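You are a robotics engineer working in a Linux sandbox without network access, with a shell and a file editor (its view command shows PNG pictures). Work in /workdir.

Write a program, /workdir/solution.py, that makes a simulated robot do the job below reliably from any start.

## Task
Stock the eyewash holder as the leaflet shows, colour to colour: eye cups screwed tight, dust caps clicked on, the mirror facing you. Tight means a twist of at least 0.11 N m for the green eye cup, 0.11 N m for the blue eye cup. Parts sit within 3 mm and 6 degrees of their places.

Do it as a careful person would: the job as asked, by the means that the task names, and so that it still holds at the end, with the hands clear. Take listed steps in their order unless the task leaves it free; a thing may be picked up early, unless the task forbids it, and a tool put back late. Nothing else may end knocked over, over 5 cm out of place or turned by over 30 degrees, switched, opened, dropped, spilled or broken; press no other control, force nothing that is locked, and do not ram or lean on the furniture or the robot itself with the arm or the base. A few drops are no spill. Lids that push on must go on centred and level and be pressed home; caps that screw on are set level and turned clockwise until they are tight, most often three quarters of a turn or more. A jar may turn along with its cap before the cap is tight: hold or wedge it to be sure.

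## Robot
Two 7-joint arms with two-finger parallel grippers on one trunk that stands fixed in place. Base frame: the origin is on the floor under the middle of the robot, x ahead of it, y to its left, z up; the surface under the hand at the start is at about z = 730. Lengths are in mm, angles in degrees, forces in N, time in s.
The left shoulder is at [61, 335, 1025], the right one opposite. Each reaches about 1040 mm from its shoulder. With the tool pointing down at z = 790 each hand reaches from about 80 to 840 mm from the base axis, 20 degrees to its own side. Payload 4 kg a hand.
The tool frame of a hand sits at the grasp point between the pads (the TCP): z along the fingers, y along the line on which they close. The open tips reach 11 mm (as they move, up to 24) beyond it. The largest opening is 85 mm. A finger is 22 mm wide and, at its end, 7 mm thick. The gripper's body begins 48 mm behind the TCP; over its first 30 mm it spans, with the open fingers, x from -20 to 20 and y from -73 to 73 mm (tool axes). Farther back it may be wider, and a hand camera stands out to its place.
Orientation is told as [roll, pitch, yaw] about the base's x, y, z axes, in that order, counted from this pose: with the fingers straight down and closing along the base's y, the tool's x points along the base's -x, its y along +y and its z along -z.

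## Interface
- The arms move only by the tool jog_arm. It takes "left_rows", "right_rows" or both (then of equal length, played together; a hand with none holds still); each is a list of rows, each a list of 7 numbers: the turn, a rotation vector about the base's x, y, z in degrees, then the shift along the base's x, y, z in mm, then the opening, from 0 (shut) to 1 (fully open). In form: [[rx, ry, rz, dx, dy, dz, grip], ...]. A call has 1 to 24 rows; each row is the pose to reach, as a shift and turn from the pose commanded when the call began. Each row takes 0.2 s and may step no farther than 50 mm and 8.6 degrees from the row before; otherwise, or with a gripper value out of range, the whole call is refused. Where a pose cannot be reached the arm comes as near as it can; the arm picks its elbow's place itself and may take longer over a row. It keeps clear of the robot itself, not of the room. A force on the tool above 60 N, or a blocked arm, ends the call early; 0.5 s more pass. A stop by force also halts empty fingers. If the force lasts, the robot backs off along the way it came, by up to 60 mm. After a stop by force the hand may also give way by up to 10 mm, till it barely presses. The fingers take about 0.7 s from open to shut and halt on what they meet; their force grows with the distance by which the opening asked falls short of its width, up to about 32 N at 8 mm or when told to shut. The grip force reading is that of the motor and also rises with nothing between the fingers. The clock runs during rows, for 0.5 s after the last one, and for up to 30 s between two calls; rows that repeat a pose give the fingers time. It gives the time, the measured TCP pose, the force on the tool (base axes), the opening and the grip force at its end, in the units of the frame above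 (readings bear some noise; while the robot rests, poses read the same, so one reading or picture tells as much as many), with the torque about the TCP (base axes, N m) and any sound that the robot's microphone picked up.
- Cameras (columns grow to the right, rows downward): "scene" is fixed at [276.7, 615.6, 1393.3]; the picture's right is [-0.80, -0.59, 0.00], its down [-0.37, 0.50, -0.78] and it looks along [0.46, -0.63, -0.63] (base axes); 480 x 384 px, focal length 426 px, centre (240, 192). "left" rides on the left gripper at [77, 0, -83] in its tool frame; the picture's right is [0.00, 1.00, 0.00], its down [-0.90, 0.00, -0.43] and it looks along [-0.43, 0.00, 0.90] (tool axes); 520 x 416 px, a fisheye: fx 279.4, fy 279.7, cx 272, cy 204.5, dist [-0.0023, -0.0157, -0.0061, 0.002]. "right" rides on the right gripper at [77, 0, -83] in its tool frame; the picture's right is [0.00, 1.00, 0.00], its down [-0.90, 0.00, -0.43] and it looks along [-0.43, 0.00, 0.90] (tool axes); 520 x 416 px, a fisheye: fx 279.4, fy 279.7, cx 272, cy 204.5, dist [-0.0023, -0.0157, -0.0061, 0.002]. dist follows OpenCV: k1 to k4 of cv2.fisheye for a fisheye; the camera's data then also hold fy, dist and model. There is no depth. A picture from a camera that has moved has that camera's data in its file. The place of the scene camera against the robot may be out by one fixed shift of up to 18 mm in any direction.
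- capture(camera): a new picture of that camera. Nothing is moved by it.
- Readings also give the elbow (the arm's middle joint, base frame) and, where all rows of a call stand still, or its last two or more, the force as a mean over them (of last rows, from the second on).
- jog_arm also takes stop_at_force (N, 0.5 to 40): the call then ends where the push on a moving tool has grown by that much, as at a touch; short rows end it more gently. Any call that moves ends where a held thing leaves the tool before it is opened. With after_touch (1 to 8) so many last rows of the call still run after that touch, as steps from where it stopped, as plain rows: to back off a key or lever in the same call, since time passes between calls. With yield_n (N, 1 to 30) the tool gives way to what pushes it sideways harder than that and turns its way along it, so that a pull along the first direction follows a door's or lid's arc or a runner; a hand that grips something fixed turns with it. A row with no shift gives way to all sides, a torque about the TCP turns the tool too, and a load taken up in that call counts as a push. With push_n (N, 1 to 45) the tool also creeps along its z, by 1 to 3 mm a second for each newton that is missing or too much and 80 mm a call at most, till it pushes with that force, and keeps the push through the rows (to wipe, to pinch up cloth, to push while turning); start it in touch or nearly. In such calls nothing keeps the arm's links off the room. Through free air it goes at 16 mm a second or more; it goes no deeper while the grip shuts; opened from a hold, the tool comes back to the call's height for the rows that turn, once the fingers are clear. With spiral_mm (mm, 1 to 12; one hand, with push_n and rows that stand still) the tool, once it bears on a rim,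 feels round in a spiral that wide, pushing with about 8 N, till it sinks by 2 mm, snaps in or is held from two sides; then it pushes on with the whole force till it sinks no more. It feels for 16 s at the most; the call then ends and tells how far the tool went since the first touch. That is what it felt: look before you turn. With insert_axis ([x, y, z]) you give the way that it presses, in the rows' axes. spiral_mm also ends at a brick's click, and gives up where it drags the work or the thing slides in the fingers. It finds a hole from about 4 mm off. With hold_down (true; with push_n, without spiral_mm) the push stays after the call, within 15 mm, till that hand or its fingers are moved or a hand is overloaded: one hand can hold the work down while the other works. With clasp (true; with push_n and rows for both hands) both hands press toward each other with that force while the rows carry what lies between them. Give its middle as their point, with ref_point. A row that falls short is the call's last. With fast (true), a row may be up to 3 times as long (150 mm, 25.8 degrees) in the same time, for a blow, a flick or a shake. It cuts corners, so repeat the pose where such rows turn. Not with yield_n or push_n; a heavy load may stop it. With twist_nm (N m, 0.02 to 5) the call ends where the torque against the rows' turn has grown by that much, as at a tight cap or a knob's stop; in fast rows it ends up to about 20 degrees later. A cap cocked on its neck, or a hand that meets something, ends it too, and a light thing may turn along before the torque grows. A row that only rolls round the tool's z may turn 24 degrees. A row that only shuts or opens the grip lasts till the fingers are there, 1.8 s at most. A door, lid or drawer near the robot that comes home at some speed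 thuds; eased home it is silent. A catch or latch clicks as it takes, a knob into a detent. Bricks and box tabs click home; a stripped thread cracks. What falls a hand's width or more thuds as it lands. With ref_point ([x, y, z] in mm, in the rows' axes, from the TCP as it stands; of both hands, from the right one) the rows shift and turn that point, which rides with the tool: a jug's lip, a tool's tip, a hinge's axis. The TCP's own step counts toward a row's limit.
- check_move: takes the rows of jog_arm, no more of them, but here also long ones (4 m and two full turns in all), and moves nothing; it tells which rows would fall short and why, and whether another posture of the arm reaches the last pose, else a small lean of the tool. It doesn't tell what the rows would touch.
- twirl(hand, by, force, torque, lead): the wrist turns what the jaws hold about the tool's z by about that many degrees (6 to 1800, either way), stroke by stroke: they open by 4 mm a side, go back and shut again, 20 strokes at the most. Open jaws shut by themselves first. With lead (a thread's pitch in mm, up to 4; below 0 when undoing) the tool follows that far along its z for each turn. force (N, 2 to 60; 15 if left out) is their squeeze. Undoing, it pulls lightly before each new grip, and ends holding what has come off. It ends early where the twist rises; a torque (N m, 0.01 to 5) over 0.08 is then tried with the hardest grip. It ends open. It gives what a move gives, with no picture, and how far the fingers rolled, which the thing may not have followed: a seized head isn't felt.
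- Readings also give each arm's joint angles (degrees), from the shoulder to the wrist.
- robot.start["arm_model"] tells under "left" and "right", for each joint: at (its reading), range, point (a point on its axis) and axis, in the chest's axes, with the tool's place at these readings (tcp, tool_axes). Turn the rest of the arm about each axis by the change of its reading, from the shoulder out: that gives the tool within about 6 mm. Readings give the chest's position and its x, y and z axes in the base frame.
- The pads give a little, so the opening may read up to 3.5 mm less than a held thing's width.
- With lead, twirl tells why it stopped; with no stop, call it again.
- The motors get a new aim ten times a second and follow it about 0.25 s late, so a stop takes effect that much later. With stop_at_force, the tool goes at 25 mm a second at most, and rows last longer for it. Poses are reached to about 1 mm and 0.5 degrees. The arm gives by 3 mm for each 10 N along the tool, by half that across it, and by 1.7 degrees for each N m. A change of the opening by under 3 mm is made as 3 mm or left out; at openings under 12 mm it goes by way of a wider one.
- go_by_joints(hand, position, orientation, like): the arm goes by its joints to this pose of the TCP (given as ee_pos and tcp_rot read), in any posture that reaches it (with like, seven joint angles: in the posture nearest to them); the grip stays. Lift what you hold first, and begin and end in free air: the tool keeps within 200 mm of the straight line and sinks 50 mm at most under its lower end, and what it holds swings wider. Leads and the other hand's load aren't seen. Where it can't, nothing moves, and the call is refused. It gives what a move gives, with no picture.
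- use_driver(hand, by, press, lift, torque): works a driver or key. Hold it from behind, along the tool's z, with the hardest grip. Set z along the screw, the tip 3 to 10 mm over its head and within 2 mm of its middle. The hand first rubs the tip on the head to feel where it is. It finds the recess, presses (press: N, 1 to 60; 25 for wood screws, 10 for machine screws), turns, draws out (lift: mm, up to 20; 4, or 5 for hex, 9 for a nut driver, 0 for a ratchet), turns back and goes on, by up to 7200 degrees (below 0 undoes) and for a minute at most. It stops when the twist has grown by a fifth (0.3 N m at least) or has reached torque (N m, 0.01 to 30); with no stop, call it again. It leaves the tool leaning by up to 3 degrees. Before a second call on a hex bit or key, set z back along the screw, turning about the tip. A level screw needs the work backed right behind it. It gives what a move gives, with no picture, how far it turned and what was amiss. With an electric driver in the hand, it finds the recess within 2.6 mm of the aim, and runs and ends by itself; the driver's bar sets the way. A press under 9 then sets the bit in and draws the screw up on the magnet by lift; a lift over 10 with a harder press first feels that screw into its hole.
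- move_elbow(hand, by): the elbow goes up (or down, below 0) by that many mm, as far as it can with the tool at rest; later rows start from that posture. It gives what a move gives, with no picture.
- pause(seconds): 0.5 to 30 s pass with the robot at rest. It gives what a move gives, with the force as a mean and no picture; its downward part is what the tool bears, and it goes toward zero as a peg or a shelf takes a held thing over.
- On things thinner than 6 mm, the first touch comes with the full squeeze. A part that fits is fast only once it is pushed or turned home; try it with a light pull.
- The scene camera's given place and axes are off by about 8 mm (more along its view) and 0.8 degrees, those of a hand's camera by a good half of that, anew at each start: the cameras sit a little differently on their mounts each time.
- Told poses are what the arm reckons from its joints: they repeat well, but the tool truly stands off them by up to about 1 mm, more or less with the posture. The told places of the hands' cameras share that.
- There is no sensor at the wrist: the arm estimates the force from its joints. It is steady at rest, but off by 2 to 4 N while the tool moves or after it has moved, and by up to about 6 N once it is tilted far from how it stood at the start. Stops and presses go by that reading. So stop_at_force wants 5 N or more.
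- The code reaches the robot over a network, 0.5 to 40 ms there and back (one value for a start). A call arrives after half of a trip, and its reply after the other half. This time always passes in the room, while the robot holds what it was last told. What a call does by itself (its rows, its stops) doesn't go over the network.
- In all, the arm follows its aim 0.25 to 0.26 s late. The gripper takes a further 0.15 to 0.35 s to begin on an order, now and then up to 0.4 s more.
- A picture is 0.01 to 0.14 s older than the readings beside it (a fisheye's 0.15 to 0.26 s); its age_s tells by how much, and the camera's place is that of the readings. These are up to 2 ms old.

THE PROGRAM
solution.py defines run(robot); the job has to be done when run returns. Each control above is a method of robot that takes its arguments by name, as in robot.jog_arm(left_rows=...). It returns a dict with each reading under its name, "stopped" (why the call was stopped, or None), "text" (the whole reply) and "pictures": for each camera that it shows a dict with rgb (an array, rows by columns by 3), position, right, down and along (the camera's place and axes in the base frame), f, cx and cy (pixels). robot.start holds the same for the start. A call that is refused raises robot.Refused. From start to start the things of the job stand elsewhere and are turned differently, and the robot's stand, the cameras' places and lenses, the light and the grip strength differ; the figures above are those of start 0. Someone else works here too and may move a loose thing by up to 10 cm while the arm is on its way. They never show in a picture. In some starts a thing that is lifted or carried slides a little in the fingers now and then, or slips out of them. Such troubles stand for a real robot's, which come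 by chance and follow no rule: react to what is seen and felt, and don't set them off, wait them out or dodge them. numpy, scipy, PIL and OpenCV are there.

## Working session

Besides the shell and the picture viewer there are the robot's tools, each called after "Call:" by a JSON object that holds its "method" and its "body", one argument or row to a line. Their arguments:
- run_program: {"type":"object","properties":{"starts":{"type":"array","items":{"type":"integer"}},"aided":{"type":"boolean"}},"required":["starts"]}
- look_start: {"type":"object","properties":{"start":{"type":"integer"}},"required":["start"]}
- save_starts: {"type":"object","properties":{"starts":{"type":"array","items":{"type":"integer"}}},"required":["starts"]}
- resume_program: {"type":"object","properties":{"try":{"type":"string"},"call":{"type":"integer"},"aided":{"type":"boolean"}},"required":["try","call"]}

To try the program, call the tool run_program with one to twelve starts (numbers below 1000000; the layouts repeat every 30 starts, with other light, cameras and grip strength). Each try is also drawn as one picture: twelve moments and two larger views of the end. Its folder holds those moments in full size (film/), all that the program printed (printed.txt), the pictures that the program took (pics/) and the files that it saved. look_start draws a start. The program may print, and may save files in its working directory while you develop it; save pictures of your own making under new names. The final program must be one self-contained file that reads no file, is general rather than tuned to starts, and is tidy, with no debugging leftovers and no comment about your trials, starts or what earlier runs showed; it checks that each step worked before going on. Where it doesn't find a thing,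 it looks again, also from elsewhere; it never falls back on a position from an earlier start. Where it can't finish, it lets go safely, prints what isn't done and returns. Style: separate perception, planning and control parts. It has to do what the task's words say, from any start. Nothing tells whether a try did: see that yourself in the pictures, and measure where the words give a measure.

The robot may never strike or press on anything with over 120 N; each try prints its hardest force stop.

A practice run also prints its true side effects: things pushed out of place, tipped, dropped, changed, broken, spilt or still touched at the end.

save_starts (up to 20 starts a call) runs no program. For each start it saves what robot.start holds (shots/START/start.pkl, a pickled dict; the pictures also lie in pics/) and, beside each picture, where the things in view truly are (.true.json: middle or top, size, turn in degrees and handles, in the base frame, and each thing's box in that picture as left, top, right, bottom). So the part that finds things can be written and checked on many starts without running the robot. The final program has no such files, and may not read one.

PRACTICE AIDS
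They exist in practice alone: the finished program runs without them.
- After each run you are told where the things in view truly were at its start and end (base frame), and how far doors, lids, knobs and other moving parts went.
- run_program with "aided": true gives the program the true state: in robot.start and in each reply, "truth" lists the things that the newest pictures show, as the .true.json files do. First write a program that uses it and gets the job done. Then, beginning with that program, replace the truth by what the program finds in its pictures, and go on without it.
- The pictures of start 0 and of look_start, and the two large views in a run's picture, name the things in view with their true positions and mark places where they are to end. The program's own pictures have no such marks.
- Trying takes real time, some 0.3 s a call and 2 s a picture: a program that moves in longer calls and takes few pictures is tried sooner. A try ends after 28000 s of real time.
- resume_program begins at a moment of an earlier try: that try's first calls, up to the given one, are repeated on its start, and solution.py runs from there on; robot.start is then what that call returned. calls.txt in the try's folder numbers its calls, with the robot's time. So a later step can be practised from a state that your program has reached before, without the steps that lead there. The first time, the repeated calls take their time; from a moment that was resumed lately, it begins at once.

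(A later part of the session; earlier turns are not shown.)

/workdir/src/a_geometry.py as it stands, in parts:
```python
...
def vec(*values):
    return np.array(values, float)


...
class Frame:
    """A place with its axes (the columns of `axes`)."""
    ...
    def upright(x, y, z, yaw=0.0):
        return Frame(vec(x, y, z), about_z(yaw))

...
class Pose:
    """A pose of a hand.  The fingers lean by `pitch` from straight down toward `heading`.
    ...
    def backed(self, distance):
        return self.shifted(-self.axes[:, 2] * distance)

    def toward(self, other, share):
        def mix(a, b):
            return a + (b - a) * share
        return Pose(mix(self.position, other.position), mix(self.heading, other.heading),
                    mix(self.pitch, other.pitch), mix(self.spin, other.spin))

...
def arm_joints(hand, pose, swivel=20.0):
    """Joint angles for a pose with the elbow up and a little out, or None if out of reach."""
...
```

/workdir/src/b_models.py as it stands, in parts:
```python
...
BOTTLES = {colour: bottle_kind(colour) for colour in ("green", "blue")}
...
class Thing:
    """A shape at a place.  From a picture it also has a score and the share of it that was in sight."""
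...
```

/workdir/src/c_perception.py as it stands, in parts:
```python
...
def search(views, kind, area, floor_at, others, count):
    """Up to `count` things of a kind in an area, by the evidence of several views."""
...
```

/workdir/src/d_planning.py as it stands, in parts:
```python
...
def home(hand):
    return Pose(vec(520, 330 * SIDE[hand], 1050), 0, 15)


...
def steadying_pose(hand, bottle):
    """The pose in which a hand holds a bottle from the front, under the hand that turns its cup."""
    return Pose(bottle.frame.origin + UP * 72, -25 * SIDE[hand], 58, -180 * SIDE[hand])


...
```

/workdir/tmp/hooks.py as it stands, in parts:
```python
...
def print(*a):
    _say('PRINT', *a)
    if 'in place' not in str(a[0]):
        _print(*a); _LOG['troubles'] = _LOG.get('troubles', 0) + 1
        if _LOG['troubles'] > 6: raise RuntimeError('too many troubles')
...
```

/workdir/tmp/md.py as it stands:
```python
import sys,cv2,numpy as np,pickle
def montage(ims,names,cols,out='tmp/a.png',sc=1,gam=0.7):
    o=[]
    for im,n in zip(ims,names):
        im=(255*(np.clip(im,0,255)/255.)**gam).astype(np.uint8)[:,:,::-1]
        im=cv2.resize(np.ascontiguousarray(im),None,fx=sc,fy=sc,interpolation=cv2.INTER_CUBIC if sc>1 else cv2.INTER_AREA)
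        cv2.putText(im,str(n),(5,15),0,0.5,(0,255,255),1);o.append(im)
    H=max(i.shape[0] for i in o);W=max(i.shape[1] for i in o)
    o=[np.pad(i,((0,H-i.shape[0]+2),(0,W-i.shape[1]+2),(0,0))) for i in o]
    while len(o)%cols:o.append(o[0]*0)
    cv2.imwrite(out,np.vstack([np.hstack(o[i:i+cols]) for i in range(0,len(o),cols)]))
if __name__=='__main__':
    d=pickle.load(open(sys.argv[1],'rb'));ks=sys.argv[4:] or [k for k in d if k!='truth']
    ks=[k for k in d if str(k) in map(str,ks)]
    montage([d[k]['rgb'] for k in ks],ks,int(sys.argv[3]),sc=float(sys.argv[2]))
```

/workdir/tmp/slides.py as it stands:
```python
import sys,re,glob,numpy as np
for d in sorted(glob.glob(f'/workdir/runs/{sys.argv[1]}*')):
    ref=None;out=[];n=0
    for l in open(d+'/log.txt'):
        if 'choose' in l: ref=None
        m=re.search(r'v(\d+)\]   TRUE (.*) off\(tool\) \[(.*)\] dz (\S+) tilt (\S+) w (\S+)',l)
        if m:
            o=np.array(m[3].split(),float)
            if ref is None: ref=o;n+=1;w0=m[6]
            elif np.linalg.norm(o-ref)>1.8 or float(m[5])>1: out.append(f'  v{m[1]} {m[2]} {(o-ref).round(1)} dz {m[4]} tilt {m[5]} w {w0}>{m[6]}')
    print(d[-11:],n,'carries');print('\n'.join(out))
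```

Call:
{"method": "run_program", "body": {
  "starts": [4,8,9,13,14,15,17,18],
  "aided": true
}}

```text
start 4: the program ran to its end; ended at 1010 s after 702 calls; force stops 0; side effects: none; picture: runs/026_start4/film.png
truly, at the start (base frame, mm): eyewash holder middle [672.0, -47.0, 786.0], turned -15.0 degrees; green eyewash bottle middle [831.0, 181.0, 795.0], turned 132.0 degrees; pink pod middle [595.0, 283.0, 775.0], turned -82.0 degrees; pink pod middle [588.0, 332.0, 775.0], turned -82.0 degrees; pink pod middle [644.0, 290.0, 775.0], turned -82.0 degrees; pink pod middle [637.0, 339.0, 775.0], turned -82.0 degrees; eye pad pack middle [698.0, 325.0, 765.0], turned -82.0 degrees; blue eyewash bottle middle [729.0, -253.0, 799.0], turned 113.0 degrees; yellow pod middle [547.0, -309.0, 775.0], turned -98.0 degrees; yellow pod middle [540.0, -359.0, 775.0], turned -98.0 degrees; yellow pod middle [597.0, -316.0, 775.0], turned -98.0 degrees; yellow pod middle [589.0, -366.0, 775.0], turned -98.0 degrees; eye pad pack middle [650.0, -353.0, 765.0], turned -98.0 degrees; mirror middle [756.0, 338.0, 793.0], turned -82.0 degrees; green eye cup middle [685.0, 225.0, 755.0], turned -82.0 degrees; green dust cap middle [612.0, 219.0, 743.0], turned -82.0 degrees
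truly, at the end (base frame, mm): eyewash holder middle [584.0, -4.0, 786.0], turned -90.0 degrees; green eyewash bottle middle [600.0, 108.0, 803.0], turned 147.0 degrees; pink pod middle [538.0, 49.0, 779.0], turned -89.0 degrees; pink pod middle [538.0, 13.0, 779.0], turned -88.0 degrees; pink pod middle [538.0, -59.0, 779.0], turned -90.0 degrees; pink pod middle [537.0, -22.0, 779.0], turned -89.0 degrees; eye pad pack middle [537.0, 107.0, 769.0], turned -90.0 degrees; blue eyewash bottle middle [600.0, -116.0, 803.0], turned 122.0 degrees; yellow pod middle [577.0, -58.0, 779.0], turned -90.0 degrees; yellow pod middle [578.0, -23.0, 779.0], turned -90.0 degrees; yellow pod middle [577.0, 14.0, 779.0], turned -90.0 degrees; yellow pod middle [577.0, 49.0, 779.0], turned -90.0 degrees; eye pad pack middle [538.0, -116.0, 769.0], turned -90.0 degrees; mirror middle [627.0, -4.0, 797.0], turned -90.0 degrees; green eye cup middle [600.0, 108.0, 875.0], turned -73.0 degrees; green dust cap middle [600.0, 108.0, 896.0], turned -150.0 degrees
yellow pod 2: it does not go in.
The holder is stocked.
time 1010.2 cpu 55

start 8: the program ran to its end; ended at 945 s after 653 calls; force stops 0; side effects: none; picture: runs/026_start8/film.png
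truly, at the start (base frame, mm): eyewash holder middle [633.0, -36.0, 786.0], turned -2.0 degrees; green eyewash bottle middle [762.0, 321.0, 795.0], turned -50.0 degrees; pink pod middle [445.0, 299.0, 775.0], turned -91.0 degrees; pink pod middle [447.0, 349.0, 775.0], turned -91.0 degrees; pink pod middle [495.0, 298.0, 775.0], turned -91.0 degrees; pink pod middle [497.0, 348.0, 775.0], turned -91.0 degrees; eye pad pack middle [554.0, 324.0, 765.0], turned -91.0 degrees; blue eyewash bottle middle [695.0, -260.0, 795.0], turned -114.0 degrees; yellow pod middle [468.0, -297.0, 775.0], turned -81.0 degrees; yellow pod middle [476.0, -347.0, 775.0], turned -81.0 degrees; yellow pod middle [517.0, -289.0, 775.0], turned -81.0 degrees; yellow pod middle [525.0, -338.0, 775.0], turned -81.0 degrees; eye pad pack middle [579.0, -307.0, 765.0], turned -81.0 degrees; mirror middle [611.0, 328.0, 793.0], turned -91.0 degrees; green eye cup middle [526.0, 227.0, 755.0], turned -91.0 degrees; green dust cap middle [452.0, 233.0, 743.0], turned -91.0 degrees
truly, at the end (base frame, mm): eyewash holder middle [582.0, 14.0, 786.0], turned -90.0 degrees; green eyewash bottle middle [598.0, 126.0, 803.0], turned -7.0 degrees; pink pod middle [536.0, -40.0, 779.0], turned -90.0 degrees; pink pod middle [535.0, -4.0, 779.0], turned -90.0 degrees; pink pod middle [536.0, 68.0, 779.0], turned -89.0 degrees; pink pod middle [535.0, 33.0, 779.0], turned -90.0 degrees; eye pad pack middle [535.0, 126.0, 769.0], turned -90.0 degrees; blue eyewash bottle middle [598.0, -97.0, 803.0], turned -102.0 degrees; yellow pod middle [576.0, -40.0, 779.0], turned -90.0 degrees; yellow pod middle [576.0, 68.0, 779.0], turned -90.0 degrees; yellow pod middle [575.0, 32.0, 779.0], turned -90.0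 degrees; yellow pod middle [575.0, -4.0, 779.0], turned -90.0 degrees; eye pad pack middle [535.0, -99.0, 769.0], turned -90.0 degrees; mirror middle [625.0, 15.0, 797.0], turned -90.0 degrees; green eye cup middle [598.0, 126.0, 875.0], turned -92.0 degrees; green dust cap middle [598.0, 126.0, 896.0], turned -45.0 degrees
The holder is stocked.
time 945.3 cpu 50

start 9: the program ran to its end; ended at 345 s after 191 calls; force stops 0; side effects: none; picture: runs/026_start9/film.png
truly, at the start (base frame, mm): eyewash holder middle [633.0, -23.0, 786.0], turned -4.0 degrees; green eyewash bottle middle [764.0, 239.0, 795.0], turned -59.0 degrees; pink pod middle [508.0, 283.0, 775.0], turned -96.0 degrees; pink pod middle [513.0, 333.0, 775.0], turned -96.0 degrees; pink pod middle [558.0, 278.0, 775.0], turned -96.0 degrees; pink pod middle [562.0, 328.0, 775.0], turned -96.0 degrees; eye pad pack middle [618.0, 300.0, 765.0], turned -96.0 degrees; blue eyewash bottle middle [762.0, -261.0, 795.0], turned -129.0 degrees; yellow pod middle [481.0, -399.0, 775.0], turned -89.0 degrees; yellow pod middle [482.0, -449.0, 775.0], turned -89.0 degrees; yellow pod middle [531.0, -398.0, 775.0], turned -89.0 degrees; yellow pod middle [532.0, -448.0, 775.0], turned -89.0 degrees; eye pad pack middle [589.0, -425.0, 765.0], turned -89.0 degrees; mirror middle [675.0, 300.0, 793.0], turned -96.0 degrees; green eye cup middle [583.0, 205.0, 755.0], turned -96.0 degrees; green dust cap middle [509.0, 216.0, 743.0], turned -96.0 degrees
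truly, at the end (base frame, mm): eyewash holder middle [683.0, -67.0, 795.0], turned -96.0 degrees; green eyewash bottle middle [642.0, 451.0, 755.0], turned 90.0 degrees; pink pod middle [508.0, 283.0, 775.0], turned -96.0 degrees; pink pod middle [513.0, 333.0, 775.0], turned -96.0 degrees; pink pod middle [558.0, 278.0, 775.0], turned -96.0 degrees; pink pod middle [562.0, 328.0, 775.0], turned -96.0 degrees; eye pad pack middle [618.0, 300.0, 765.0], turned -96.0 degrees; blue eyewash bottle middle [695.0, -180.0, 776.0], turned -45.0 degrees; yellow pod middle [481.0, -399.0, 775.0], turned -89.0 degrees; yellow pod middle [482.0, -449.0, 775.0], turned -89.0 degrees; yellow pod middle [531.0, -398.0, 775.0], turned -89.0 degrees; yellow pod middle [532.0, -448.0, 775.0], turned -89.0 degrees; eye pad pack middle [589.0, -425.0, 765.0], turned -89.0 degrees; mirror middle [675.0, 300.0, 793.0], turned -96.0 degrees; green eye cup middle [570.0, 450.0, 755.0], turned 90.0 degrees; green dust cap middle [509.0, 216.0, 743.0], turned -96.0 degrees
green eye cup: the right hand finds no clear way.
Clearing the left hand: the left arm fell short.
Cannot go on: the holder could not be found.
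Not done: green eye cup, blue eye cup, green dust cap, blue dust cap, mirror, yellow pod 1, yellow pod 2, yellow pod 3, yellow pod 4, pink pod 1, pink pod 2, pink pod 3, pink pod 4, eye pad pack 1, eye pad pack 2
time 345.1 cpu 23

start 13: the program ran to its end; ended at 705 s after 436 calls; force stops 1, the hardest at 109 N; side effects: none; picture: runs/026_start13/film.png
truly, at the start (base frame, mm): eyewash holder middle [633.0, -43.0, 786.0], turned -10.0 degrees; green eyewash bottle middle [752.0, 154.0, 795.0], turned 82.0 degrees; pink pod middle [496.0, 224.0, 775.0], turned -95.0 degrees; pink pod middle [500.0, 274.0, 775.0], turned -95.0 degrees; pink pod middle [546.0, 220.0, 775.0], turned -95.0 degrees; pink pod middle [550.0, 270.0, 775.0], turned -95.0 degrees; eye pad pack middle [606.0, 243.0, 765.0], turned -95.0 degrees; blue eyewash bottle middle [768.0, -252.0, 795.0], turned 162.0 degrees; yellow pod middle [497.0, -440.0, 775.0], turned -76.0 degrees; yellow pod middle [509.0, -489.0, 775.0], turned -76.0 degrees; yellow pod middle [545.0, -428.0, 775.0], turned -76.0 degrees; yellow pod middle [557.0, -476.0, 775.0], turned -76.0 degrees; eye pad pack middle [608.0, -441.0, 765.0], turned -76.0 degrees; mirror middle [663.0, 243.0, 793.0], turned -95.0 degrees; green eye cup middle [572.0, 147.0, 755.0], turned -95.0 degrees; green dust cap middle [499.0, 157.0, 743.0], turned -95.0 degrees
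truly, at the end (base frame, mm): eyewash holder middle [557.0, -93.0, 786.0], turned -85.0 degrees; green eyewash bottle middle [762.0, -18.0, 755.0], turned -115.0 degrees; pink pod middle [496.0, 224.0, 775.0], turned -95.0 degrees; pink pod middle [501.0, 274.0, 775.0], turned -95.0 degrees; pink pod middle [546.0, 220.0, 775.0], turned -95.0 degrees; pink pod middle [550.0, 270.0, 775.0], turned -95.0 degrees; eye pad pack middle [594.0, 184.0, 765.0], turned -147.0 degrees; blue eyewash bottle middle [582.0, -203.0, 803.0], turned 119.0 degrees; yellow pod middle [497.0, -440.0, 775.0], turned -76.0 degrees; yellow pod middle [509.0, -489.0, 775.0], turned -76.0 degrees; yellow pod middle [545.0, -428.0, 775.0], turned -76.0 degrees; yellow pod middle [557.0, -476.0, 775.0], turned -76.0 degrees; eye pad pack middle [608.0, -441.0, 765.0], turned -76.0 degrees; mirror middle [719.0, -110.0, 733.0], turned -75.0 degrees; green eye cup middle [696.0, 13.0, 755.0], turned 65.0 degrees; green dust cap middle [499.0, 158.0, 743.0], turned -95.0 degrees
green eye cup: the right hand finds no clear way.
Clearing the left hand: the left arm was stopped: stopped in row 10 (left hand): the force on the tool passed its limit at 109 N (the readings are from after the stop); the commanded pose is now the measured one.
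green eye cup: it is not where it was.
green eye cup: its place is not to be seen.
mirror: it does not go in.
mirror: the fingers closed on 0 mm instead of 6.
mirror: it is not where it was.
tion.py", line 1928, in print
    if _LOG['troubles'] > 6: raise RuntimeError('too many troubles')
                             ^^^^^^^^^^^^^^^^^^^^^^^^^^^^^^^^^^^^^^^
RuntimeError: too many troubles

time 704.9 cpu 38

start 14: the program ran to its end; ended at 1084 s after 752 calls; force stops 0; side effects: none; picture: runs/026_start14/film.png
truly, at the start (base frame, mm): eyewash holder middle [683.0, -50.0, 786.0], turned 159.0 degrees; green eyewash bottle middle [822.0, 252.0, 795.0], turned 92.0 degrees; pink pod middle [547.0, 269.0, 775.0], turned -94.0 degrees; pink pod middle [550.0, 319.0, 775.0], turned -94.0 degrees; pink pod middle [597.0, 266.0, 775.0], turned -94.0 degrees; pink pod middle [600.0, 316.0, 775.0], turned -94.0 degrees; eye pad pack middle [656.0, 290.0, 765.0], turned -94.0 degrees; blue eyewash bottle middle [733.0, -354.0, 799.0], turned -175.0 degrees; yellow pod middle [564.0, -351.0, 775.0], turned -81.0 degrees; yellow pod middle [572.0, -400.0, 775.0], turned -81.0 degrees; yellow pod middle [614.0, -343.0, 775.0], turned -81.0 degrees; yellow pod middle [621.0, -393.0, 775.0], turned -81.0 degrees; eye pad pack middle [675.0, -362.0, 765.0], turned -81.0 degrees; mirror middle [713.0, 291.0, 793.0], turned -94.0 degrees; green eye cup middle [624.0, 194.0, 755.0], turned -94.0 degrees; green dust cap middle [550.0, 203.0, 743.0], turned -94.0 degrees
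truly, at the end (base frame, mm): eyewash holder middle [563.0, -47.0, 786.0], turned -86.0 degrees; green eyewash bottle middle [621.0, 449.0, 755.0], turned -90.0 degrees; pink pod middle [514.0, 4.0, 779.0], turned -86.0 degrees; pink pod middle [518.0, -69.0, 779.0], turned -86.0 degrees; pink pod middle [520.0, -105.0, 779.0], turned -86.0 degrees; pink pod middle [516.0, -32.0, 779.0], turned -86.0 degrees; eye pad pack middle [511.0, 62.0, 769.0], turned -86.0 degrees; blue eyewash bottle middle [586.0, -158.0, 803.0], turned 152.0 degrees; yellow pod middle [560.0, -102.0, 779.0], turned -83.0 degrees; yellow pod middle [554.0, 6.0, 779.0], turned -86.0 degrees; yellow pod middle [556.0, -30.0, 779.0], turned -86.0 degrees; yellow pod middle [558.0, -66.0, 779.0], turned -86.0 degrees; eye pad pack middle [524.0, -162.0, 769.0], turned -86.0 degrees; mirror middle [607.0, -45.0, 797.0], turned -86.0 degrees; green eye cup middle [549.0, 449.0, 755.0], turned 90.0 degrees; green dust cap middle [550.0, 203.0, 743.0], turned -94.0 degrees
green eye cup: the right hand finds no clear way.
Clearing the left hand: the left arm fell short.
green eye cup: no hand can bring it to its place.
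green eye cup: no hand can bring it to its place.
The green bottle is gone.
green bottle: none is to be seen.
green bottle: none is to be seen.
tion.py", line 1928, in print
    if _LOG['troubles'] > 6: raise RuntimeError('too many troubles')
                             ^^^^^^^^^^^^^^^^^^^^^^^^^^^^^^^^^^^^^^^
RuntimeError: too many troubles

time 1084.0 cpu 78

start 15: the program ran to its end; ended at 1101 s after 766 calls; force stops 0; side effects: none; picture: runs/026_start15/film.png
truly, at the start (base frame, mm): eyewash holder middle [574.0, -11.0, 786.0], turned 160.0 degrees; green eyewash bottle middle [724.0, 267.0, 795.0], turned 74.0 degrees; pink pod middle [457.0, 374.0, 775.0], turned -95.0 degrees; pink pod middle [461.0, 424.0, 775.0], turned -95.0 degrees; pink pod middle [507.0, 370.0, 775.0], turned -95.0 degrees; pink pod middle [511.0, 420.0, 775.0], turned -95.0 degrees; eye pad pack middle [567.0, 394.0, 765.0], turned -95.0 degrees; blue eyewash bottle middle [780.0, -209.0, 795.0], turned -90.0 degrees; yellow pod middle [449.0, -264.0, 775.0], turned -92.0 degrees; yellow pod middle [448.0, -314.0, 775.0], turned -92.0 degrees; yellow pod middle [499.0, -266.0, 775.0], turned -92.0 degrees; yellow pod middle [498.0, -316.0, 775.0], turned -92.0 degrees; eye pad pack middle [556.0, -296.0, 765.0], turned -92.0 degrees; mirror middle [624.0, 394.0, 793.0], turned -95.0 degrees; green eye cup middle [534.0, 298.0, 755.0], turned -95.0 degrees; green dust cap middle [460.0, 308.0, 743.0], turned -95.0 degrees
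truly, at the end (base frame, mm): eyewash holder middle [582.0, 24.0, 786.0], turned -90.0 degrees; green eyewash bottle middle [597.0, 136.0, 803.0], turned 121.0 degrees; pink pod middle [536.0, -30.0, 779.0], turned -90.0 degrees; pink pod middle [536.0, 6.0, 779.0], turned -90.0 degrees; pink pod middle [535.0, 78.0, 779.0], turned -89.0 degrees; pink pod middle [536.0, 42.0, 779.0], turned -90.0 degrees; eye pad pack middle [536.0, 135.0, 769.0], turned -90.0 degrees; blue eyewash bottle middle [599.0, -88.0, 803.0], turned -89.0 degrees; yellow pod middle [577.0, -29.0, 779.0], turned -83.0 degrees; yellow pod middle [576.0, 6.0, 779.0], turned -90.0 degrees; yellow pod middle [575.0, 78.0, 779.0], turned -90.0 degrees; yellow pod middle [576.0, 42.0, 779.0], turned -89.0 degrees; eye pad pack middle [537.0, -88.0, 769.0], turned -90.0 degrees; mirror middle [626.0, 24.0, 797.0], turned -89.0 degrees; green eye cup middle [597.0, 136.0, 875.0], turned -88.0 degrees; green dust cap middle [597.0, 136.0, 896.0], turned -45.0 degrees
blue bottle: it does not go in.
eye pad pack 2: it does not go in.
The holder is stocked.
time 1101.2 cpu 55

start 17: the program ran to its end; ended at 904 s after 610 calls; force stops 0; side effects: none; picture: runs/026_start17/film.png
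truly, at the start (base frame, mm): eyewash holder middle [667.0, 60.0, 786.0], turned -158.0 degrees; green eyewash bottle middle [779.0, 340.0, 795.0], turned -180.0 degrees; pink pod middle [503.0, 320.0, 775.0], turned -90.0 degrees; pink pod middle [503.0, 370.0, 775.0], turned -90.0 degrees; pink pod middle [553.0, 320.0, 775.0], turned -90.0 degrees; pink pod middle [553.0, 370.0, 775.0], turned -90.0 degrees; eye pad pack middle [611.0, 348.0, 765.0], turned -90.0 degrees; blue eyewash bottle middle [763.0, -127.0, 795.0], turned 81.0 degrees; yellow pod middle [505.0, -234.0, 775.0], turned -98.0 degrees; yellow pod middle [498.0, -284.0, 775.0], turned -98.0 degrees; yellow pod middle [554.0, -242.0, 775.0], turned -98.0 degrees; yellow pod middle [547.0, -291.0, 775.0], turned -98.0 degrees; eye pad pack middle [608.0, -278.0, 765.0], turned -98.0 degrees; mirror middle [668.0, 352.0, 793.0], turned -90.0 degrees; green eye cup middle [584.0, 250.0, 755.0], turned -90.0 degrees; green dust cap middle [510.0, 254.0, 743.0], turned -90.0 degrees
truly, at the end (base frame, mm): eyewash holder middle [621.0, 39.0, 786.0], turned -91.0 degrees; green eyewash bottle middle [638.0, 150.0, 803.0], turned -149.0 degrees; pink pod middle [575.0, 93.0, 779.0], turned -90.0 degrees; pink pod middle [574.0, 21.0, 779.0], turned -90.0 degrees; pink pod middle [574.0, -15.0, 779.0], turned -92.0 degrees; pink pod middle [575.0, 57.0, 779.0], turned -90.0 degrees; eye pad pack middle [575.0, 151.0, 769.0], turned -90.0 degrees; blue eyewash bottle middle [635.0, -73.0, 803.0], turned 80.0 degrees; yellow pod middle [614.0, -15.0, 779.0], turned -91.0 degrees; yellow pod middle [615.0, 57.0, 779.0], turned -91.0 degrees; yellow pod middle [615.0, 93.0, 779.0], turned -91.0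 degrees; yellow pod middle [614.0, 21.0, 779.0], turned -91.0 degrees; eye pad pack middle [574.0, -73.0, 769.0], turned -91.0 degrees; mirror middle [665.0, 39.0, 797.0], turned -91.0 degrees; green eye cup middle [638.0, 150.0, 875.0], turned -90.0 degrees; green dust cap middle [638.0, 150.0, 896.0], turned -43.0 degrees
The holder is stocked.
time 903.5 cpu 50

start 18: the program ran to its end; ended at 992 s after 691 calls; force stops 0; side effects: none; picture: runs/026_start18/film.png
truly, at the start (base frame, mm): eyewash holder middle [673.0, 76.0, 786.0], turned -171.0 degrees; green eyewash bottle middle [895.0, 357.0, 795.0], turned 67.0 degrees; pink pod middle [557.0, 311.0, 775.0], turned -85.0 degrees; pink pod middle [552.0, 360.0, 775.0], turned -85.0 degrees; pink pod middle [606.0, 315.0, 775.0], turned -85.0 degrees; pink pod middle [602.0, 365.0, 775.0], turned -85.0 degrees; eye pad pack middle [662.0, 348.0, 765.0], turned -85.0 degrees; blue eyewash bottle middle [900.0, -259.0, 795.0], turned -78.0 degrees; yellow pod middle [556.0, -270.0, 775.0], turned -98.0 degrees; yellow pod middle [549.0, -320.0, 775.0], turned -98.0 degrees; yellow pod middle [605.0, -277.0, 775.0], turned -98.0 degrees; yellow pod middle [598.0, -326.0, 775.0], turned -98.0 degrees; eye pad pack middle [659.0, -312.0, 765.0], turned -98.0 degrees; mirror middle [717.0, 358.0, 793.0], turned -85.0 degrees; green eye cup middle [644.0, 248.0, 755.0], turned -85.0 degrees; green dust cap middle [570.0, 245.0, 743.0], turned -85.0 degrees
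truly, at the end (base frame, mm): eyewash holder middle [582.0, 18.0, 786.0], turned -90.0 degrees; green eyewash bottle middle [599.0, 129.0, 803.0], turned 81.0 degrees; pink pod middle [537.0, 72.0, 779.0], turned -90.0 degrees; pink pod middle [537.0, 36.0, 779.0], turned -89.0 degrees; pink pod middle [536.0, -36.0, 779.0], turned -89.0 degrees; pink pod middle [536.0, 0.0, 779.0], turned -89.0 degrees; eye pad pack middle [537.0, 130.0, 769.0], turned -91.0 degrees; blue eyewash bottle middle [598.0, -95.0, 803.0], turned -93.0 degrees; yellow pod middle [576.0, 72.0, 779.0], turned -90.0 degrees; yellow pod middle [577.0, 36.0, 779.0], turned -91.0 degrees; yellow pod middle [576.0, -36.0, 779.0], turned -91.0 degrees; yellow pod middle [576.0, 0.0, 779.0], turned -91.0 degrees; eye pad pack middle [536.0, -94.0, 769.0], turned -90.0 degrees; mirror middle [626.0, 17.0, 797.0], turned -90.0 degrees; green eye cup middle [599.0, 129.0, 875.0], turned -82.0 degrees; green dust cap middle [599.0, 129.0, 896.0], turned -150.0 degrees
The holder is stocked.
time 992.4 cpu 53
```

```bash
cd /workdir; grep -B9 -A6 "no clear way" runs/026_start9/log.txt | cut -c1-190; for s in 13 14; do grep -B3 -A2 "no clear way" runs/026_start$s/log.txt | cut -c1-190; done; grep -h "posture" runs/026*/log.txt | cut -c1-60 | grep -v "^\[[12] "
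```

```text
[117 t=172 v24]   bring miss [0.2 0.2] cmd-meas [0.1 0.2 1. ]
[118 t=173 v24]   feel left True target [597.6  81.8 893.7] at [598.5  81.5 900.2] F [-0.1, 0.2, 0.3]
[122 t=184 v24]   grip right 0 -> 49.9
[123 t=244 v24] CALL twirl the twist at the wrist rose to the torque asked for None
[123 t=244 v24]   screw (692.0, True) [598.6  82.4 894.2]
[124 t=246 v24]   grip left 0 -> 35.1
[125 t=247 v24]   feel left True target [598.6  82.4 906.2] at [598.5  82.6 896.7] F [0.5, 2.6, -3.1]
[126 t=247 v24]   feel left False target [598.6  82.4 894.2] at [598.7  82.5 895.1] F [-1.2, 1.9, 1.1]
[127 t=250 v24]   grip right 70 -> 69.8
[129 t=252 v24] PRINT green eye cup: the right hand finds no clear way.
[130 t=255 v24] PRINT Clearing the left hand: the left arm fell short.
[132 t=264 v24]   posture left
[135 t=269 v24]   feel left True target [577.8 450.  754.7] at [577.4 450.6 760.8] F [1.2, 1.0, 0.5]
[136 t=270 v24]   grip left 48 -> 48.4
[189 t=340 v38] PRINT Cannot go on: the holder could not be found.
[191 t=345 v38] PRINT Not done: green eye cup, blue eye cup, green dust cap, blue dust cap, mirror, yellow pod 1, yellow pod 2, yellow pod 3, yellow pod 4, pink pod 1, pink pod 2, pink pod 3
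[137 t=258 v24]   feel left True target [597.9  32.4 907. ] at [597.6  32.6 896.1] F [0.6, 1.3, 0.0]
[138 t=258 v24]   feel left False target [597.9  32.4 895. ] at [597.5  32.4 895.6] F [0.4, 1.7, -0.5]
[139 t=260 v24]   grip right 70 -> 70.4
[141 t=262 v24] PRINT green eye cup: the right hand finds no clear way.
[142 t=265 v24] CALL jog_arm stopped in row 10 (left hand): the force on the tool passed its limit at 109 N (the readings are from after the stop); the commanded pose is now the measured one
[142 t=265 v24] PRINT Clearing the left hand: the left arm was stopped: stopped in row 10 (left hand): the force on the tool passed its limit at 109 N (the readings are from after the stop);
[146 t=268 v26]   feel left True target [598.6  82.2 909.7] at [598.9  83.2 900.6] F [-0.6, 2.6, -2.3]
[147 t=269 v26]   feel left False target [598.6  82.2 897.7] at [598.5  82.1 899.2] F [-0.6, 4.5, 1.6]
[148 t=271 v26]   grip right 70 -> 69.9
[150 t=274 v26] PRINT green eye cup: the right hand finds no clear way.
[152 t=277 v26] PRINT Clearing the left hand: the left arm fell short.
[154 t=287 v26]   posture left
[144 t=273 v24]   posture left
[154 t=287 v26]   posture left
[132 t=264 v24]   posture left
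```

```bash
cd /workdir; for s in 9 13 14; do n=$(grep "no clear way" runs/026_start$s/log.txt | head -1 | sed 's/^\[\([0-9]*\).*/\1/'); echo start $s call $n; sed 's/\. / /g; s/\.\]/]/g; s/  */ /g' runs/026_start$s/joints.txt | awk -v n=$n '($1>n-2 && $1<n+5) || ($3=="right" && $1<n && $1>n-45 && last++>-1 && $1>n-42)' | tail -7 | cut -c1-120; done; python tmp/slides.py 026
```

```text
start 9 call 129
127 jog right [598 81 810] [ 0 -58 25] J [ 88 83 75 112 29 -46 83] E [ 85 88 1070]
128 jog right [539 55 852] [ 0 -58 25] J [ 95 77 78 124 32 -49 86] E [ 36 80 1115]
129 jog right [541 55 850] [ -0 -58 25] J [ 94 77 78 124 31 -50 86] E [ 38 81 1113]
130 jog left [727 56 817] [-0 -1 40] J [ 19 75 -25 19 24 87 114] E [ 446 203 1135]
131 jog left [654 90 999] [ 0 -0 39] J [ 15 53 -27 34 21 95 111] E [ 386 249 1278]
132 go_ left [ 520 330 1049] [ 0 15 180] J [-42 18 -56 94 20 61 -18] E [ 149 422 1426]
133 jog left [579 450 796] [ 0 1 -180] J [-35 52 -39 87 38 54 -15] E [ 328 524 1285]
start 13 call 141
139 jog right [599 33 812] [ -1 -58 25] J [ 84 80 72 118 26 -52 92] E [ 113 83 1088]
140 jog right [540 6 851] [ -1 -58 25] J [ 90 74 76 131 28 -57 96] E [ 72 77 1132]
141 jog right [541 5 850] [ 0 -58 24] J [ 89 74 76 131 28 -57 96] E [ 75 77 1131]
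142 jog left [693 36 854] [ 2 0 40] J [ 20 71 -33 23 31 91 108] E [ 436 202 1164]
143 jog left [ 647 57 1021] [ 0 0 40] J [ 18 56 -34 25 28 102 107] E [ 392 227 1261]
144 go_ left [ 520 330 1050] [ 0 15 -180] J [-42 18 -55 94 20 61 -18] E [ 148 420 1426]
145 jog left [513 405 796] [ 0 1 -180] J [-34 46 -38 102 38 45 -24] E [ 303 503 1322]
start 14 call 150
148 jog right [600 82 811] [ -0 -58 25] J [ 87 80 71 112 28 -43 87] E [ 93 84 1094]
149 jog right [542 56 852] [ -0 -58 25] J [ 94 73 75 123 30 -46 90] E [ 44 75 1139]
150 jog right [541 56 850] [ 1 -58 24] J [ 94 74 74 124 30 -47 90] E [ 45 75 1137]
151 jog left [736 61 801] [-0 -1 20] J [ 18 79 -36 15 36 88 133] E [ 454 209 1111]
152 jog left [737 61 800] [-0 -0 21] J [ 19 80 -36 11 35 90 134] E [ 454 203 1102]
153 jog left [ 658 87 1009] [ 1 0 20] J [ 14 57 -41 29 34 101 128] E [ 401 254 1259]
154 go_ left [ 519 330 1050] [ -0 15 180] J [-42 18 -56 94 20 61 -18] E [ 148 421 1426]
026_start13 7 carries
  v17 blue eyewash bottle [-1.5 -1.2 -0.1] dz -1.0 tilt 0 w 49.6>49.6
  v41 green eye cup [-0.7  0.1  7.1] dz -2.7 tilt 59 w 34.8>34.8
  v42 green eye cup [-1.3 -0.6  7.1] dz -2.7 tilt 59 w 34.8>34.8
  v52 blue eyewash bottle [ 32.1 -69.3 153.1] dz -132.8 tilt 0 w 35.6>35.6
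  v53 blue eyewash bottle [ 32.  -70.8 122.9] dz -102.6 tilt 0 w 35.6>35.6
  v58 blue eyewash bottle [-38.9 -53.  186.5] dz -155.0 tilt 0 w 41.6>41.6
  v59 blue eyewash bottle [-38.8 -52.7 156.9] dz -125.4 tilt 0 w 41.6>41.6
  v67 mirror [ 0.7 -1.8  0.4] dz -0.2 tilt 1 w 6.4>6.0
  v68 mirror [ 0.3 -1.8  1. ] dz -0.9 tilt 0 w 6.4>6.0
026_start14 16 carries
  v48 blue eyewash bottle [ 62.7 -43.9 152.7] dz -133.2 tilt 0 w 35.6>35.6
  v49 blue eyewash bottle [ 62.9 -44.  122.1] dz -102.6 tilt 0 w 35.6>35.6
  v54 blue eyewash bottle [ 39.5 -52.  187.2] dz -155.7 tilt 0 w 42.1>42.1
  v55 blue eyewash bottle [ 39.2 -52.  157.3] dz -125.8 tilt 0 w 42.1>42.1
026_start15 19 carries
  v17 blue eyewash bottle [-2.3  0.   5. ] dz -5.8 tilt 0 w 50.4>50.4
  v18 blue eyewash bottle [-2.5  0.2  5.4] dz -6.3 tilt 0 w 50.4>50.4
  v19 blue eyewash bottle [-2.2 -0.2  4.9] dz -5.7 tilt 0 w 50.4>50.4
  v20 blue eyewash bottle [-2.5  0.4  4.6] dz -5.6 tilt 1 w 50.4>50.4
  v39 green eye cup [-0.5  0.7  0.1] dz -0.3 tilt 2 w 34.4>34.4
  v44 blue eyewash bottle [ 49.7 -58.5 152.7] dz -132.5 tilt 0 w 34.4>34.4
  v45 blue eyewash bottle [ 49.8 -58.6 122.6] dz -102.4 tilt 0 w 34.4>34.4
  v56 blue eyewash bottle [ 60.7 -25.1 185.8] dz -154.2 tilt 0 w 42.0>42.0
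  v57 blue eyewash bottle [ 61.3 -25.9 155.6] dz -124.0 tilt 0 w 42.0>42.0
  v122 eye pad pack [-2.5  0.2  6.6] dz -7.0 tilt 6 w 47.6>47.6
  v123 eye pad pack [-2.7 -0.1  6.1] dz -6.7 tilt 5 w 47.6>47.6
  v124 eye pad pack [-2.3 -0.3  5.2] dz -5.7 tilt 6 w 47.6>47.6
  v125 eye pad pack [-2.  -0.7  3.7] dz -4.3 tilt 6 w 47.6>47.6
026_start17 17 carries
  v30 blue eyewash bottle [ 62.5 -43.3 153. ] dz -132.8 tilt 0 w 35.5>35.5
  v31 blue eyewash bottle [ 62.9 -44.  124.3] dz -104.1 tilt 0 w 35.5>35.5
  v42 blue eyewash bottle [ 60.3 -25.8 187.1] dz -155.5 tilt 0 w 42.2>42.2
  v43 blue eyewash bottle [ 61.1 -25.7 157. ] dz -125.4 tilt 0 w 42.2>42.2
026_start18 17 carries
  v26 green eye cup [-1.  -0.5 -1.9] dz 1.9 tilt 1 w 35.6>35.2
  v31 blue eyewash bottle [ 62.9 -45.8 152.4] dz -132.5 tilt 0 w 35.6>35.6
  v32 blue eyewash bottle [ 62.4 -45.  122.6] dz -102.7 tilt 0 w 35.6>35.6
  v43 blue eyewash bottle [-39.2 -52.4 185.3] dz -153.9 tilt 0 w 41.6>41.6
  v44 blue eyewash bottle [-40.1 -51.  155.8] dz -124.4 tilt 0 w 41.6>41.6
/026_start4 18 carries
  v29 blue eyewash bottle [ 65.1 -46.  152.8] dz -133.1 tilt 0 w 35.7>35.7
  v30 blue eyewash bottle [ 63.  -45.3 123. ] dz -103.3 tilt 0 w 35.7>35.7
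  v41 blue eyewash bottle [ 62.4 -26.4 187.5] dz -156.0 tilt 0 w 42.0>42.0
  v42 blue eyewash bottle [ 61.8 -25.4 157.8] dz -126.3 tilt 0 w 42.0>42.0
/026_start8 17 carries
  v29 blue eyewash bottle [ 50.6 -57.8 152.9] dz -132.9 tilt 0 w 34.4>34.4
  v30 blue eyewash bottle [ 50.4 -60.  122.5] dz -102.5 tilt 0 w 34.4>34.4
  v41 blue eyewash bottle [ 61.1 -25.6 185.9] dz -154.5 tilt 0 w 41.9>41.9
  v42 blue eyewash bottle [ 60.6 -26.7 156.4] dz -125.0 tilt 0 w 41.9>41.9
  v43 blue eyewash bottle [ 60.9 -26.7 156.8] dz -125.4 tilt 0 w 41.9>41.9
  v44 blue eyewash bottle [ 61.5 -27.3 156.5] dz -125.1 tilt 0 w 41.9>41.9
/026_start9 3 carries
```

```bash
cd /workdir; cat > tmp/helper.py <<'E'
import re,glob,sys
for d in sorted(glob.glob(f'/workdir/runs/{sys.argv[1]}*')):
    L=[re.sub(r'\s+',' ',l.replace('.','')).replace('[ ','[') for l in open(d+'/joints.txt')]
    for i,l in enumerate(L):
        if ' twi ' in l and ' twi ' not in L[i-1]: print(d[-8:],L[i-1][:95],'| tw',re.search(r'J \[(.*?)\]',l)[1])
E
python tmp/helper.py 026; cat > tmp/t_ready.py <<'E'
exec(open('/workdir/tmp/dev.py').read())
for y in (-140,0,100,180):
  b=Thing(BOTTLES['green'],Frame.upright(598,y,738)); hold=steadying_pose('right',b)
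  print('y',y,arm_joints('right',hold).round(),arm_joints('right',hold.backed(75)).round())
for p in (Pose(vec(500,-200,1000),25,58,180),Pose(vec(500,-200,1000),40,65,180),Pose(vec(480,-120,980),35,70,180),Pose(vec(520,-150,980),25,75,180),Pose(vec(520,-250,1000),45,75,180)):
  print(p, arm_joints('right',p).round())
  for y in (-20,100,180):
    b=Thing(BOTTLES['green'],Frame.upright(598,y,738)); hold=steadying_pose('right',b).backed(75)
    print('    ',y,[[int(arm_joints('right',p.toward(hold,s),sw)[5]) for s in np.linspace(0,1,5)] for sw in (-10,20,40)])
E
python tmp/t_ready.py
```

```text
_start13 134 jog right [598 31 811] [-1 -58 25] J [84 80 72 118 26 -52 92] E [114 82 1089]  | tw 14 54 -37 58 30 77 94
_start13 272 jog left [581 -204 811] [0 -58 -25] J [38 63 -30 92 131 52 47] E [357 105 1220]  | tw 25 38 20 82 -15 62 -104
_start14 143 jog right [600 82 809] [-0 -58 25] J [87 80 71 112 28 -43 87] E [93 84 1093]  | tw 6 52 -43 64 34 75 114
_start14 245 jog left [585 -158 810] [0 -58 -25] J [33 62 -32 100 137 54 42] E [373 136 1228]  | tw 31 42 24 76 -18 66 -114
_start15 215 jog right [598 136 810] [0 -58 25] J [33 59 -26 102 140 50 37] E [365 -140 1243]  | tw 0 48 -40 71 31 70 94
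_start15 262 jog left [599 -87 810] [-0 -58 -25] J [88 85 77 111 31 -47 79] E [81 -89 1059]  | tw 17 46 -14 67 10 68 -17
_start17 131 jog right [638 149 810] [0 -58 25] J [31 61 -26 94 139 45 42] E [377 -144 1230]  | tw 16 47 -3 63 3 70 -3
_start17 180 jog left [636 -74 811] [0 -58 -25] J [82 80 71 108 29 -44 88] E [131 -79 1095]  | tw 19 52 -13 55 11 74 -16
_start18 150 jog right [600 129 810] [0 -58 25] J [89 80 71 105 31 -36 82] E [78 85 1091]  | tw 1 49 -40 71 31 70 94
_start18 194 jog left [598 -95 810] [-0 -58 -25] J [89 83 75 110 30 -45 80] E [80 -88 1069]  | tw 38 46 30 70 -23 69 -114
6_start4 135 jog right [599 106 810] [-0 -58 25] J [29 58 -27 106 144 51 35] E [374 -161 1249]  | tw 6 49 -34 68 26 71 100
6_start4 181 jog left [599 -116 810] [0 -58 -25] J [91 86 78 107 34 -42 73] E [66 -90 1047]  | tw 30 45 18 69 -14 68 -118
6_start8 128 jog right [597 126 810] [-1 -58 25] J [31 60 -28 103 141 52 38] E [372 -148 1241]  | tw 6 46 -29 70 23 69 102
6_start8 174 jog left [596 -99 811] [0 -58 -25] J [90 84 77 110 33 -45 77] E [74 -89 1059]  | tw 17 46 -14 67 11 69 -19
6_start9 122 jog right [597 81 810] [0 -58 25] J [88 83 75 112 29 -47 83] E [86 88 1071]  | tw 11 49 -29 65 22 72 102
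y -140 [  -3.   55.  -24.  132. -179.   59.   23.] [  -8.   48.  -27.  144. -179.   64.   24.]
y 0 [ 19.  55. -24. 121. 159.  56.  25.] [ 18.  48. -28. 133. 156.  62.  23.]
y 100 [ 31.  57. -24. 108. 145.  51.  31.] [ 31.  49. -27. 120. 142.  56.  29.]
y 180 [ 39.  60. -23.  95. 134.  47.  40.] [ 40.  52. -26. 107. 131.  52.  37.]
Pose(position=array([ 500., -200., 1000.]), heading=25, pitch=58, spin=180) [-53.  17. -70. 144. 176.  28.  22.]
     -20 [[38, 44, 50, 54, 55], [27, 40, 51, 58, 62], [35, 49, 59, 66, 70]]
     100 [[38, 41, 43, 43, 40], [27, 42, 52, 56, 56], [35, 53, 63, 68, 68]]
     180 [[38, 39, 39, 37, 32], [27, 43, 52, 53, 52], [35, 55, 65, 67, 66]]
Pose(position=array([ 500., -200., 1000.]), heading=40, pitch=65, spin=180) [ -52.   24.  -50.  143. -130.   38.   -4.]
     -20 [[63, 61, 61, 59, 55], [37, 44, 53, 60, 62], [25, 41, 55, 65, 70]]
     100 [[63, 59, 55, 48, 40], [37, 46, 54, 57, 56], [25, 45, 60, 67, 68]]
     180 [[63, 57, 51, 41, 32], [37, 46, 54, 55, 52], [25, 48, 62, 66, 66]]
Pose(position=array([ 480., -120.,  980.]), heading=35, pitch=70, spin=180) [ -14.   32.  -38.  154. -172.   66.   20.]
     -20 [[74, 71, 67, 61, 55], [65, 67, 67, 65, 62], [65, 70, 72, 72, 70]]
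     100 [[74, 68, 59, 50, 40], [65, 67, 65, 61, 56], [65, 72, 73, 71, 68]]
     180 [[74, 65, 54, 42, 32], [65, 67, 63, 58, 52], [65, 73, 73, 70, 66]]
Pose(position=array([ 520., -150.,  980.]), heading=25, pitch=75, spin=180) [ -7.  39. -33. 153. 180.  81.  20.]
     -20 [[84, 78, 70, 63, 55], [81, 77, 73, 68, 62], [82, 81, 78, 75, 70]]
     100 [[84, 74, 62, 51, 40], [81, 77, 71, 63, 56], [82, 82, 79, 74, 68]]
     180 [[84, 71, 57, 44, 32], [81, 76, 69, 60, 52], [82, 83, 79, 72, 66]]
Pose(position=array([ 520., -250., 1000.]), heading=45, pitch=75, spin=180) [ -54.   35.  -36.  137. -106.   52.   -7.]
     -20 [[81, 76, 73, 67, 55], [52, 53, 60, 64, 62], [33, 41, 56, 67, 70]]
     100 [[81, 76, 69, 56, 40], [52, 55, 62, 61, 56], [33, 45, 63, 69, 68]]
     180 [[81, 75, 65, 48, 32], [52, 56, 62, 58, 52], [33, 48, 65, 68, 66]]
```

```bash
cd /workdir; cat > tmp/t_ready.py <<'E'
exec(open('/workdir/tmp/dev.py').read())
def worst(path):
    m=1e9;m4=0
    for a,b in zip(path,path[1:]):
        for s in np.linspace(0,1,13):
            for sw in (0,20,35):
                j=arm_joints('right',a.toward(b,s),sw)
                if j is None: return -1,0
                m=min(m,j[5]); m4=max(m4,j[3])
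    return m,m4
Bs=[Thing(BOTTLES['green'],Frame.upright(x,y,738)) for x,y in ((598,-20),(598,60),(598,130),(640,150),(600,200))]
for hd in (25,10,0,-10):
    print('direct',hd,[np.round(worst([home('right'),replace(steadying_pose('right',b),heading=hd).backed(75)])).tolist() for b in Bs])
R=[]
for dx,dy,dz,h,p in itertools.product((0,40),(-100,-50,0),(80,),(-50,-35,-20,0),(20,35,50)):
    w=[]
    for b in Bs:
        k=steadying_pose('right',b).backed(75)
        w.append(worst([home('right'),Pose(k.position+[dx,dy,dz],h,p,90),k]))
    R.append((min(x[0] for x in w),max(x[1] for x in w),dx,dy,dz,h,p,np.round([x[0] for x in w])))
for r in sorted(R,key=lambda r:-r[0])[:14]: print(np.round(r[:7]),r[7])
E
python tmp/t_ready.py
```

```text
direct 25 [[7.0, 135.0], [10.0, 128.0], [14.0, 122.0], [13.0, 116.0], [17.0, 116.0]]
direct 10 [[14.0, 130.0], [18.0, 123.0], [21.0, 118.0], [22.0, 113.0], [25.0, 113.0]]
direct 0 [[19.0, 126.0], [23.0, 120.0], [27.0, 115.0], [27.0, 111.0], [30.0, 112.0]]
direct -10 [[24.0, 122.0], [28.0, 116.0], [31.0, 113.0], [31.0, 110.0], [33.0, 110.0]]
[  37.  135.    0. -100.   80.  -50.   50.] [40. 42. 42. 37. 38.]
[ 37. 135.   0. -50.  80. -50.  50.] [41. 43. 42. 37. 38.]
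[  37.  135.   40. -100.   80.  -50.   50.] [40. 42. 42. 37. 38.]
[ 37. 135.   0. -50.  80. -35.  50.] [37. 40. 41. 37. 38.]
[ 37. 135.   0.   0.  80. -35.  50.] [39. 41. 41. 37. 38.]
[ 37. 135.  40. -50.  80. -35.  50.] [37. 40. 41. 37. 38.]
[ 36. 135.  40.   0.  80. -35.  50.] [39. 41. 40. 36. 38.]
[  35.  135.    0. -100.   80.  -50.   35.] [38. 39. 39. 35. 37.]
[ 35. 135.   0. -50.  80. -50.  35.] [38. 39. 39. 35. 37.]
[  35.  135.    0. -100.   80.  -35.   50.] [35. 38. 40. 37. 38.]
[  35.  135.   40. -100.   80.  -35.   50.] [35. 38. 40. 37. 38.]
[  35.  135.   40. -100.   80.  -50.   35.] [37. 38. 38. 35. 37.]
[ 35. 135.  40. -50.  80. -50.  35.] [37. 38. 38. 35. 37.]
[  34.  135.    0. -100.   80.  -35.   35.] [34. 37. 37. 34. 37.]
```

```bash
cd /workdir; cat > tmp/puts.py <<'E'
import re,glob,sys,collections
C=collections.defaultdict(list)
for d in sorted(sum((glob.glob(f'/workdir/runs/{a}*') for a in sys.argv[1:]),[])):
    name=None;n=0;held=False
    for l in open(d+'/log.txt'):
        m=re.search(r'choose (.*?) \[',l)
        if m: name=m[1];n=0;held=False
        if 'inhand' in l or 'TRUE' in l: held=True
        if 'bring miss' in l and held: n+=1
        if 'PRINT' in l and name:
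            ok='in place' in l
            C[name.split()[-1]].append(n if ok else -n)
            if n!=1 or not ok: print(d[-11:],l.strip()[:90],n)
            name=None
for k,v in C.items(): print(k,dict(collections.Counter(v)))
E
python tmp/puts.py 025 026_start4 026_start8 026_start15 026_start17 026_start18 026_start14| cut -c1-120; grep -B24 "yellow pod 2: it does" runs/026_start4/log.txt | cut -c1-170 | grep -v inhand
```

```text
/025_start4 [85 t=130 v15] PRINT The green bottle is in place. 3
/025_start4 [482 t=749 v84] PRINT pink pod 2: the left arm fell short. 0
/025_start5 [179 t=414 v31] PRINT green dust cap: the right hand finds no clear way. 0
026_start14 [150 t=274 v26] PRINT green eye cup: the right hand finds no clear way. 3
026_start14 [432 t=695 v82] PRINT The yellow pod 3 is in place. 3
026_start15 [106 t=167 v20] PRINT blue bottle: it does not go in. 3
026_start15 [230 t=391 v40] PRINT The green eye cup is in place. 3
026_start15 [694 t=1009 v125] PRINT eye pad pack 2: it does not go in. 3
026_start18 [120 t=179 v21] PRINT The blue bottle is in place. 3
026_start18 [335 t=566 v53] PRINT The mirror is in place. 3
026_start18 [383 t=625 v61] PRINT The yellow pod 1 is in place. 3
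026_start18 [577 t=853 v99] PRINT The pink pod 3 is in place. 3
026_start18 [647 t=934 v113] PRINT The eye pad pack 1 is in place. 3
/026_start4 [385 t=620 v62] PRINT yellow pod 2: it does not go in. 3
/026_start4 [631 t=915 v112] PRINT The pink pod 4 is in place. 3
/026_start8 [292 t=513 v45] PRINT The blue dust cap is in place. 3
/026_start8 [375 t=614 v59] PRINT The yellow pod 1 is in place. 3
bottle {3: 2, 1: 14, -3: 1}
cup {1: 14, -3: 1, 3: 1}
cap {1: 14, 0: 1, 3: 1}
mirror {1: 7, 3: 1}
pod {1: 56, 0: 1, 3: 5, -3: 1}
pack {1: 13, -3: 1, 3: 1}
[339 t=571 v56]   follow eye pad pack True score 0.77 sight 1.00 [ 650.3 -352.6  734. ] d [ 0.3 -0.4] yaw -98.3
[339 t=571 v56]   follow yellow pod True score 0.85 sight 1.00 [ 547.8 -309.3  734. ] d [-0.1 -0.1] yaw -98.4
[342 t=576 v56]   feel right False target [ 544.7 -305.1  805.8] at [ 544.1 -304.8  806.1] F [0.2, -0.8, -1.2]
[348 t=580 v57]   bring miss [0.4 0.1] cmd-meas [ 0.5 -0.1 -0.7]
[349 t=582 v57]   grip right 0.0 -> 18.0
[351 t=583 v58]   TRUE yellow pod off(tool) [-0.6 -0.3 -0.2] dz -0.1 tilt 1 w 18.0
[355 t=588 v59]   TRUE yellow pod off(tool) [-0.5  0.3 -0.8] dz 0.5 tilt 1 w 18.0
[355 t=588 v59]   follow holder True score 0.60 sight 0.36 [583.5  -4.4 730. ] d [ 0.7 -0.5] yaw -89.9
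[358 t=592 v60]   TRUE yellow pod off(tool) [-0.7 -0.4 -0.1] dz -0.2 tilt 1 w 18.0
[358 t=592 v60]   follow holder True score 0.55 sight 0.35 [583.1  -4.1 730. ] d [-0.4  0.3] yaw -90.0
[363 t=597 v60]   bring miss [-0.5  0.3] cmd-meas [ 0.   0.6 -0.5]
[364 t=598 v60]   feel right True target [574.6 -54.1 804.5] at [574.4 -54.8 829.1] F [-0.2, -1.0, -1.0]
[368 t=602 v61]   TRUE yellow pod off(tool) [-0.5  0.9 -0.5] dz 0.2 tilt 0 w 18.0
[368 t=602 v61]   follow holder True score 0.53 sight 0.37 [583.2  -4.2 730. ] d [ 0.  -0.1] yaw -90.0
[373 t=607 v61]   bring miss [-1.1 -0.3] cmd-meas [-0.3 -0.8 -0.5]
[374 t=608 v61]   feel right True target [576.3 -55.6 804.5] at [576.5 -54.6 830.5] F [0.7, -0.3, 2.2]
[379 t=613 v62]   TRUE yellow pod off(tool) [-0.5 -0.  -1. ] dz 0.7 tilt 1 w 18.0
[379 t=613 v62]   follow holder True score 0.56 sight 0.36 [583.1  -4.1 730. ] d [-0.   0.1] yaw -90.1
[383 t=617 v62]   bring miss [ 0. -0.] cmd-meas [-0.2  0.4  0.1]
[384 t=619 v62]   feel right True target [573.5 -52.8 804.5] at [573.8 -53.9 828.5] F [0.4, -0.3, 0.5]
[385 t=620 v62] PRINT yellow pod 2: it does not go in.
```

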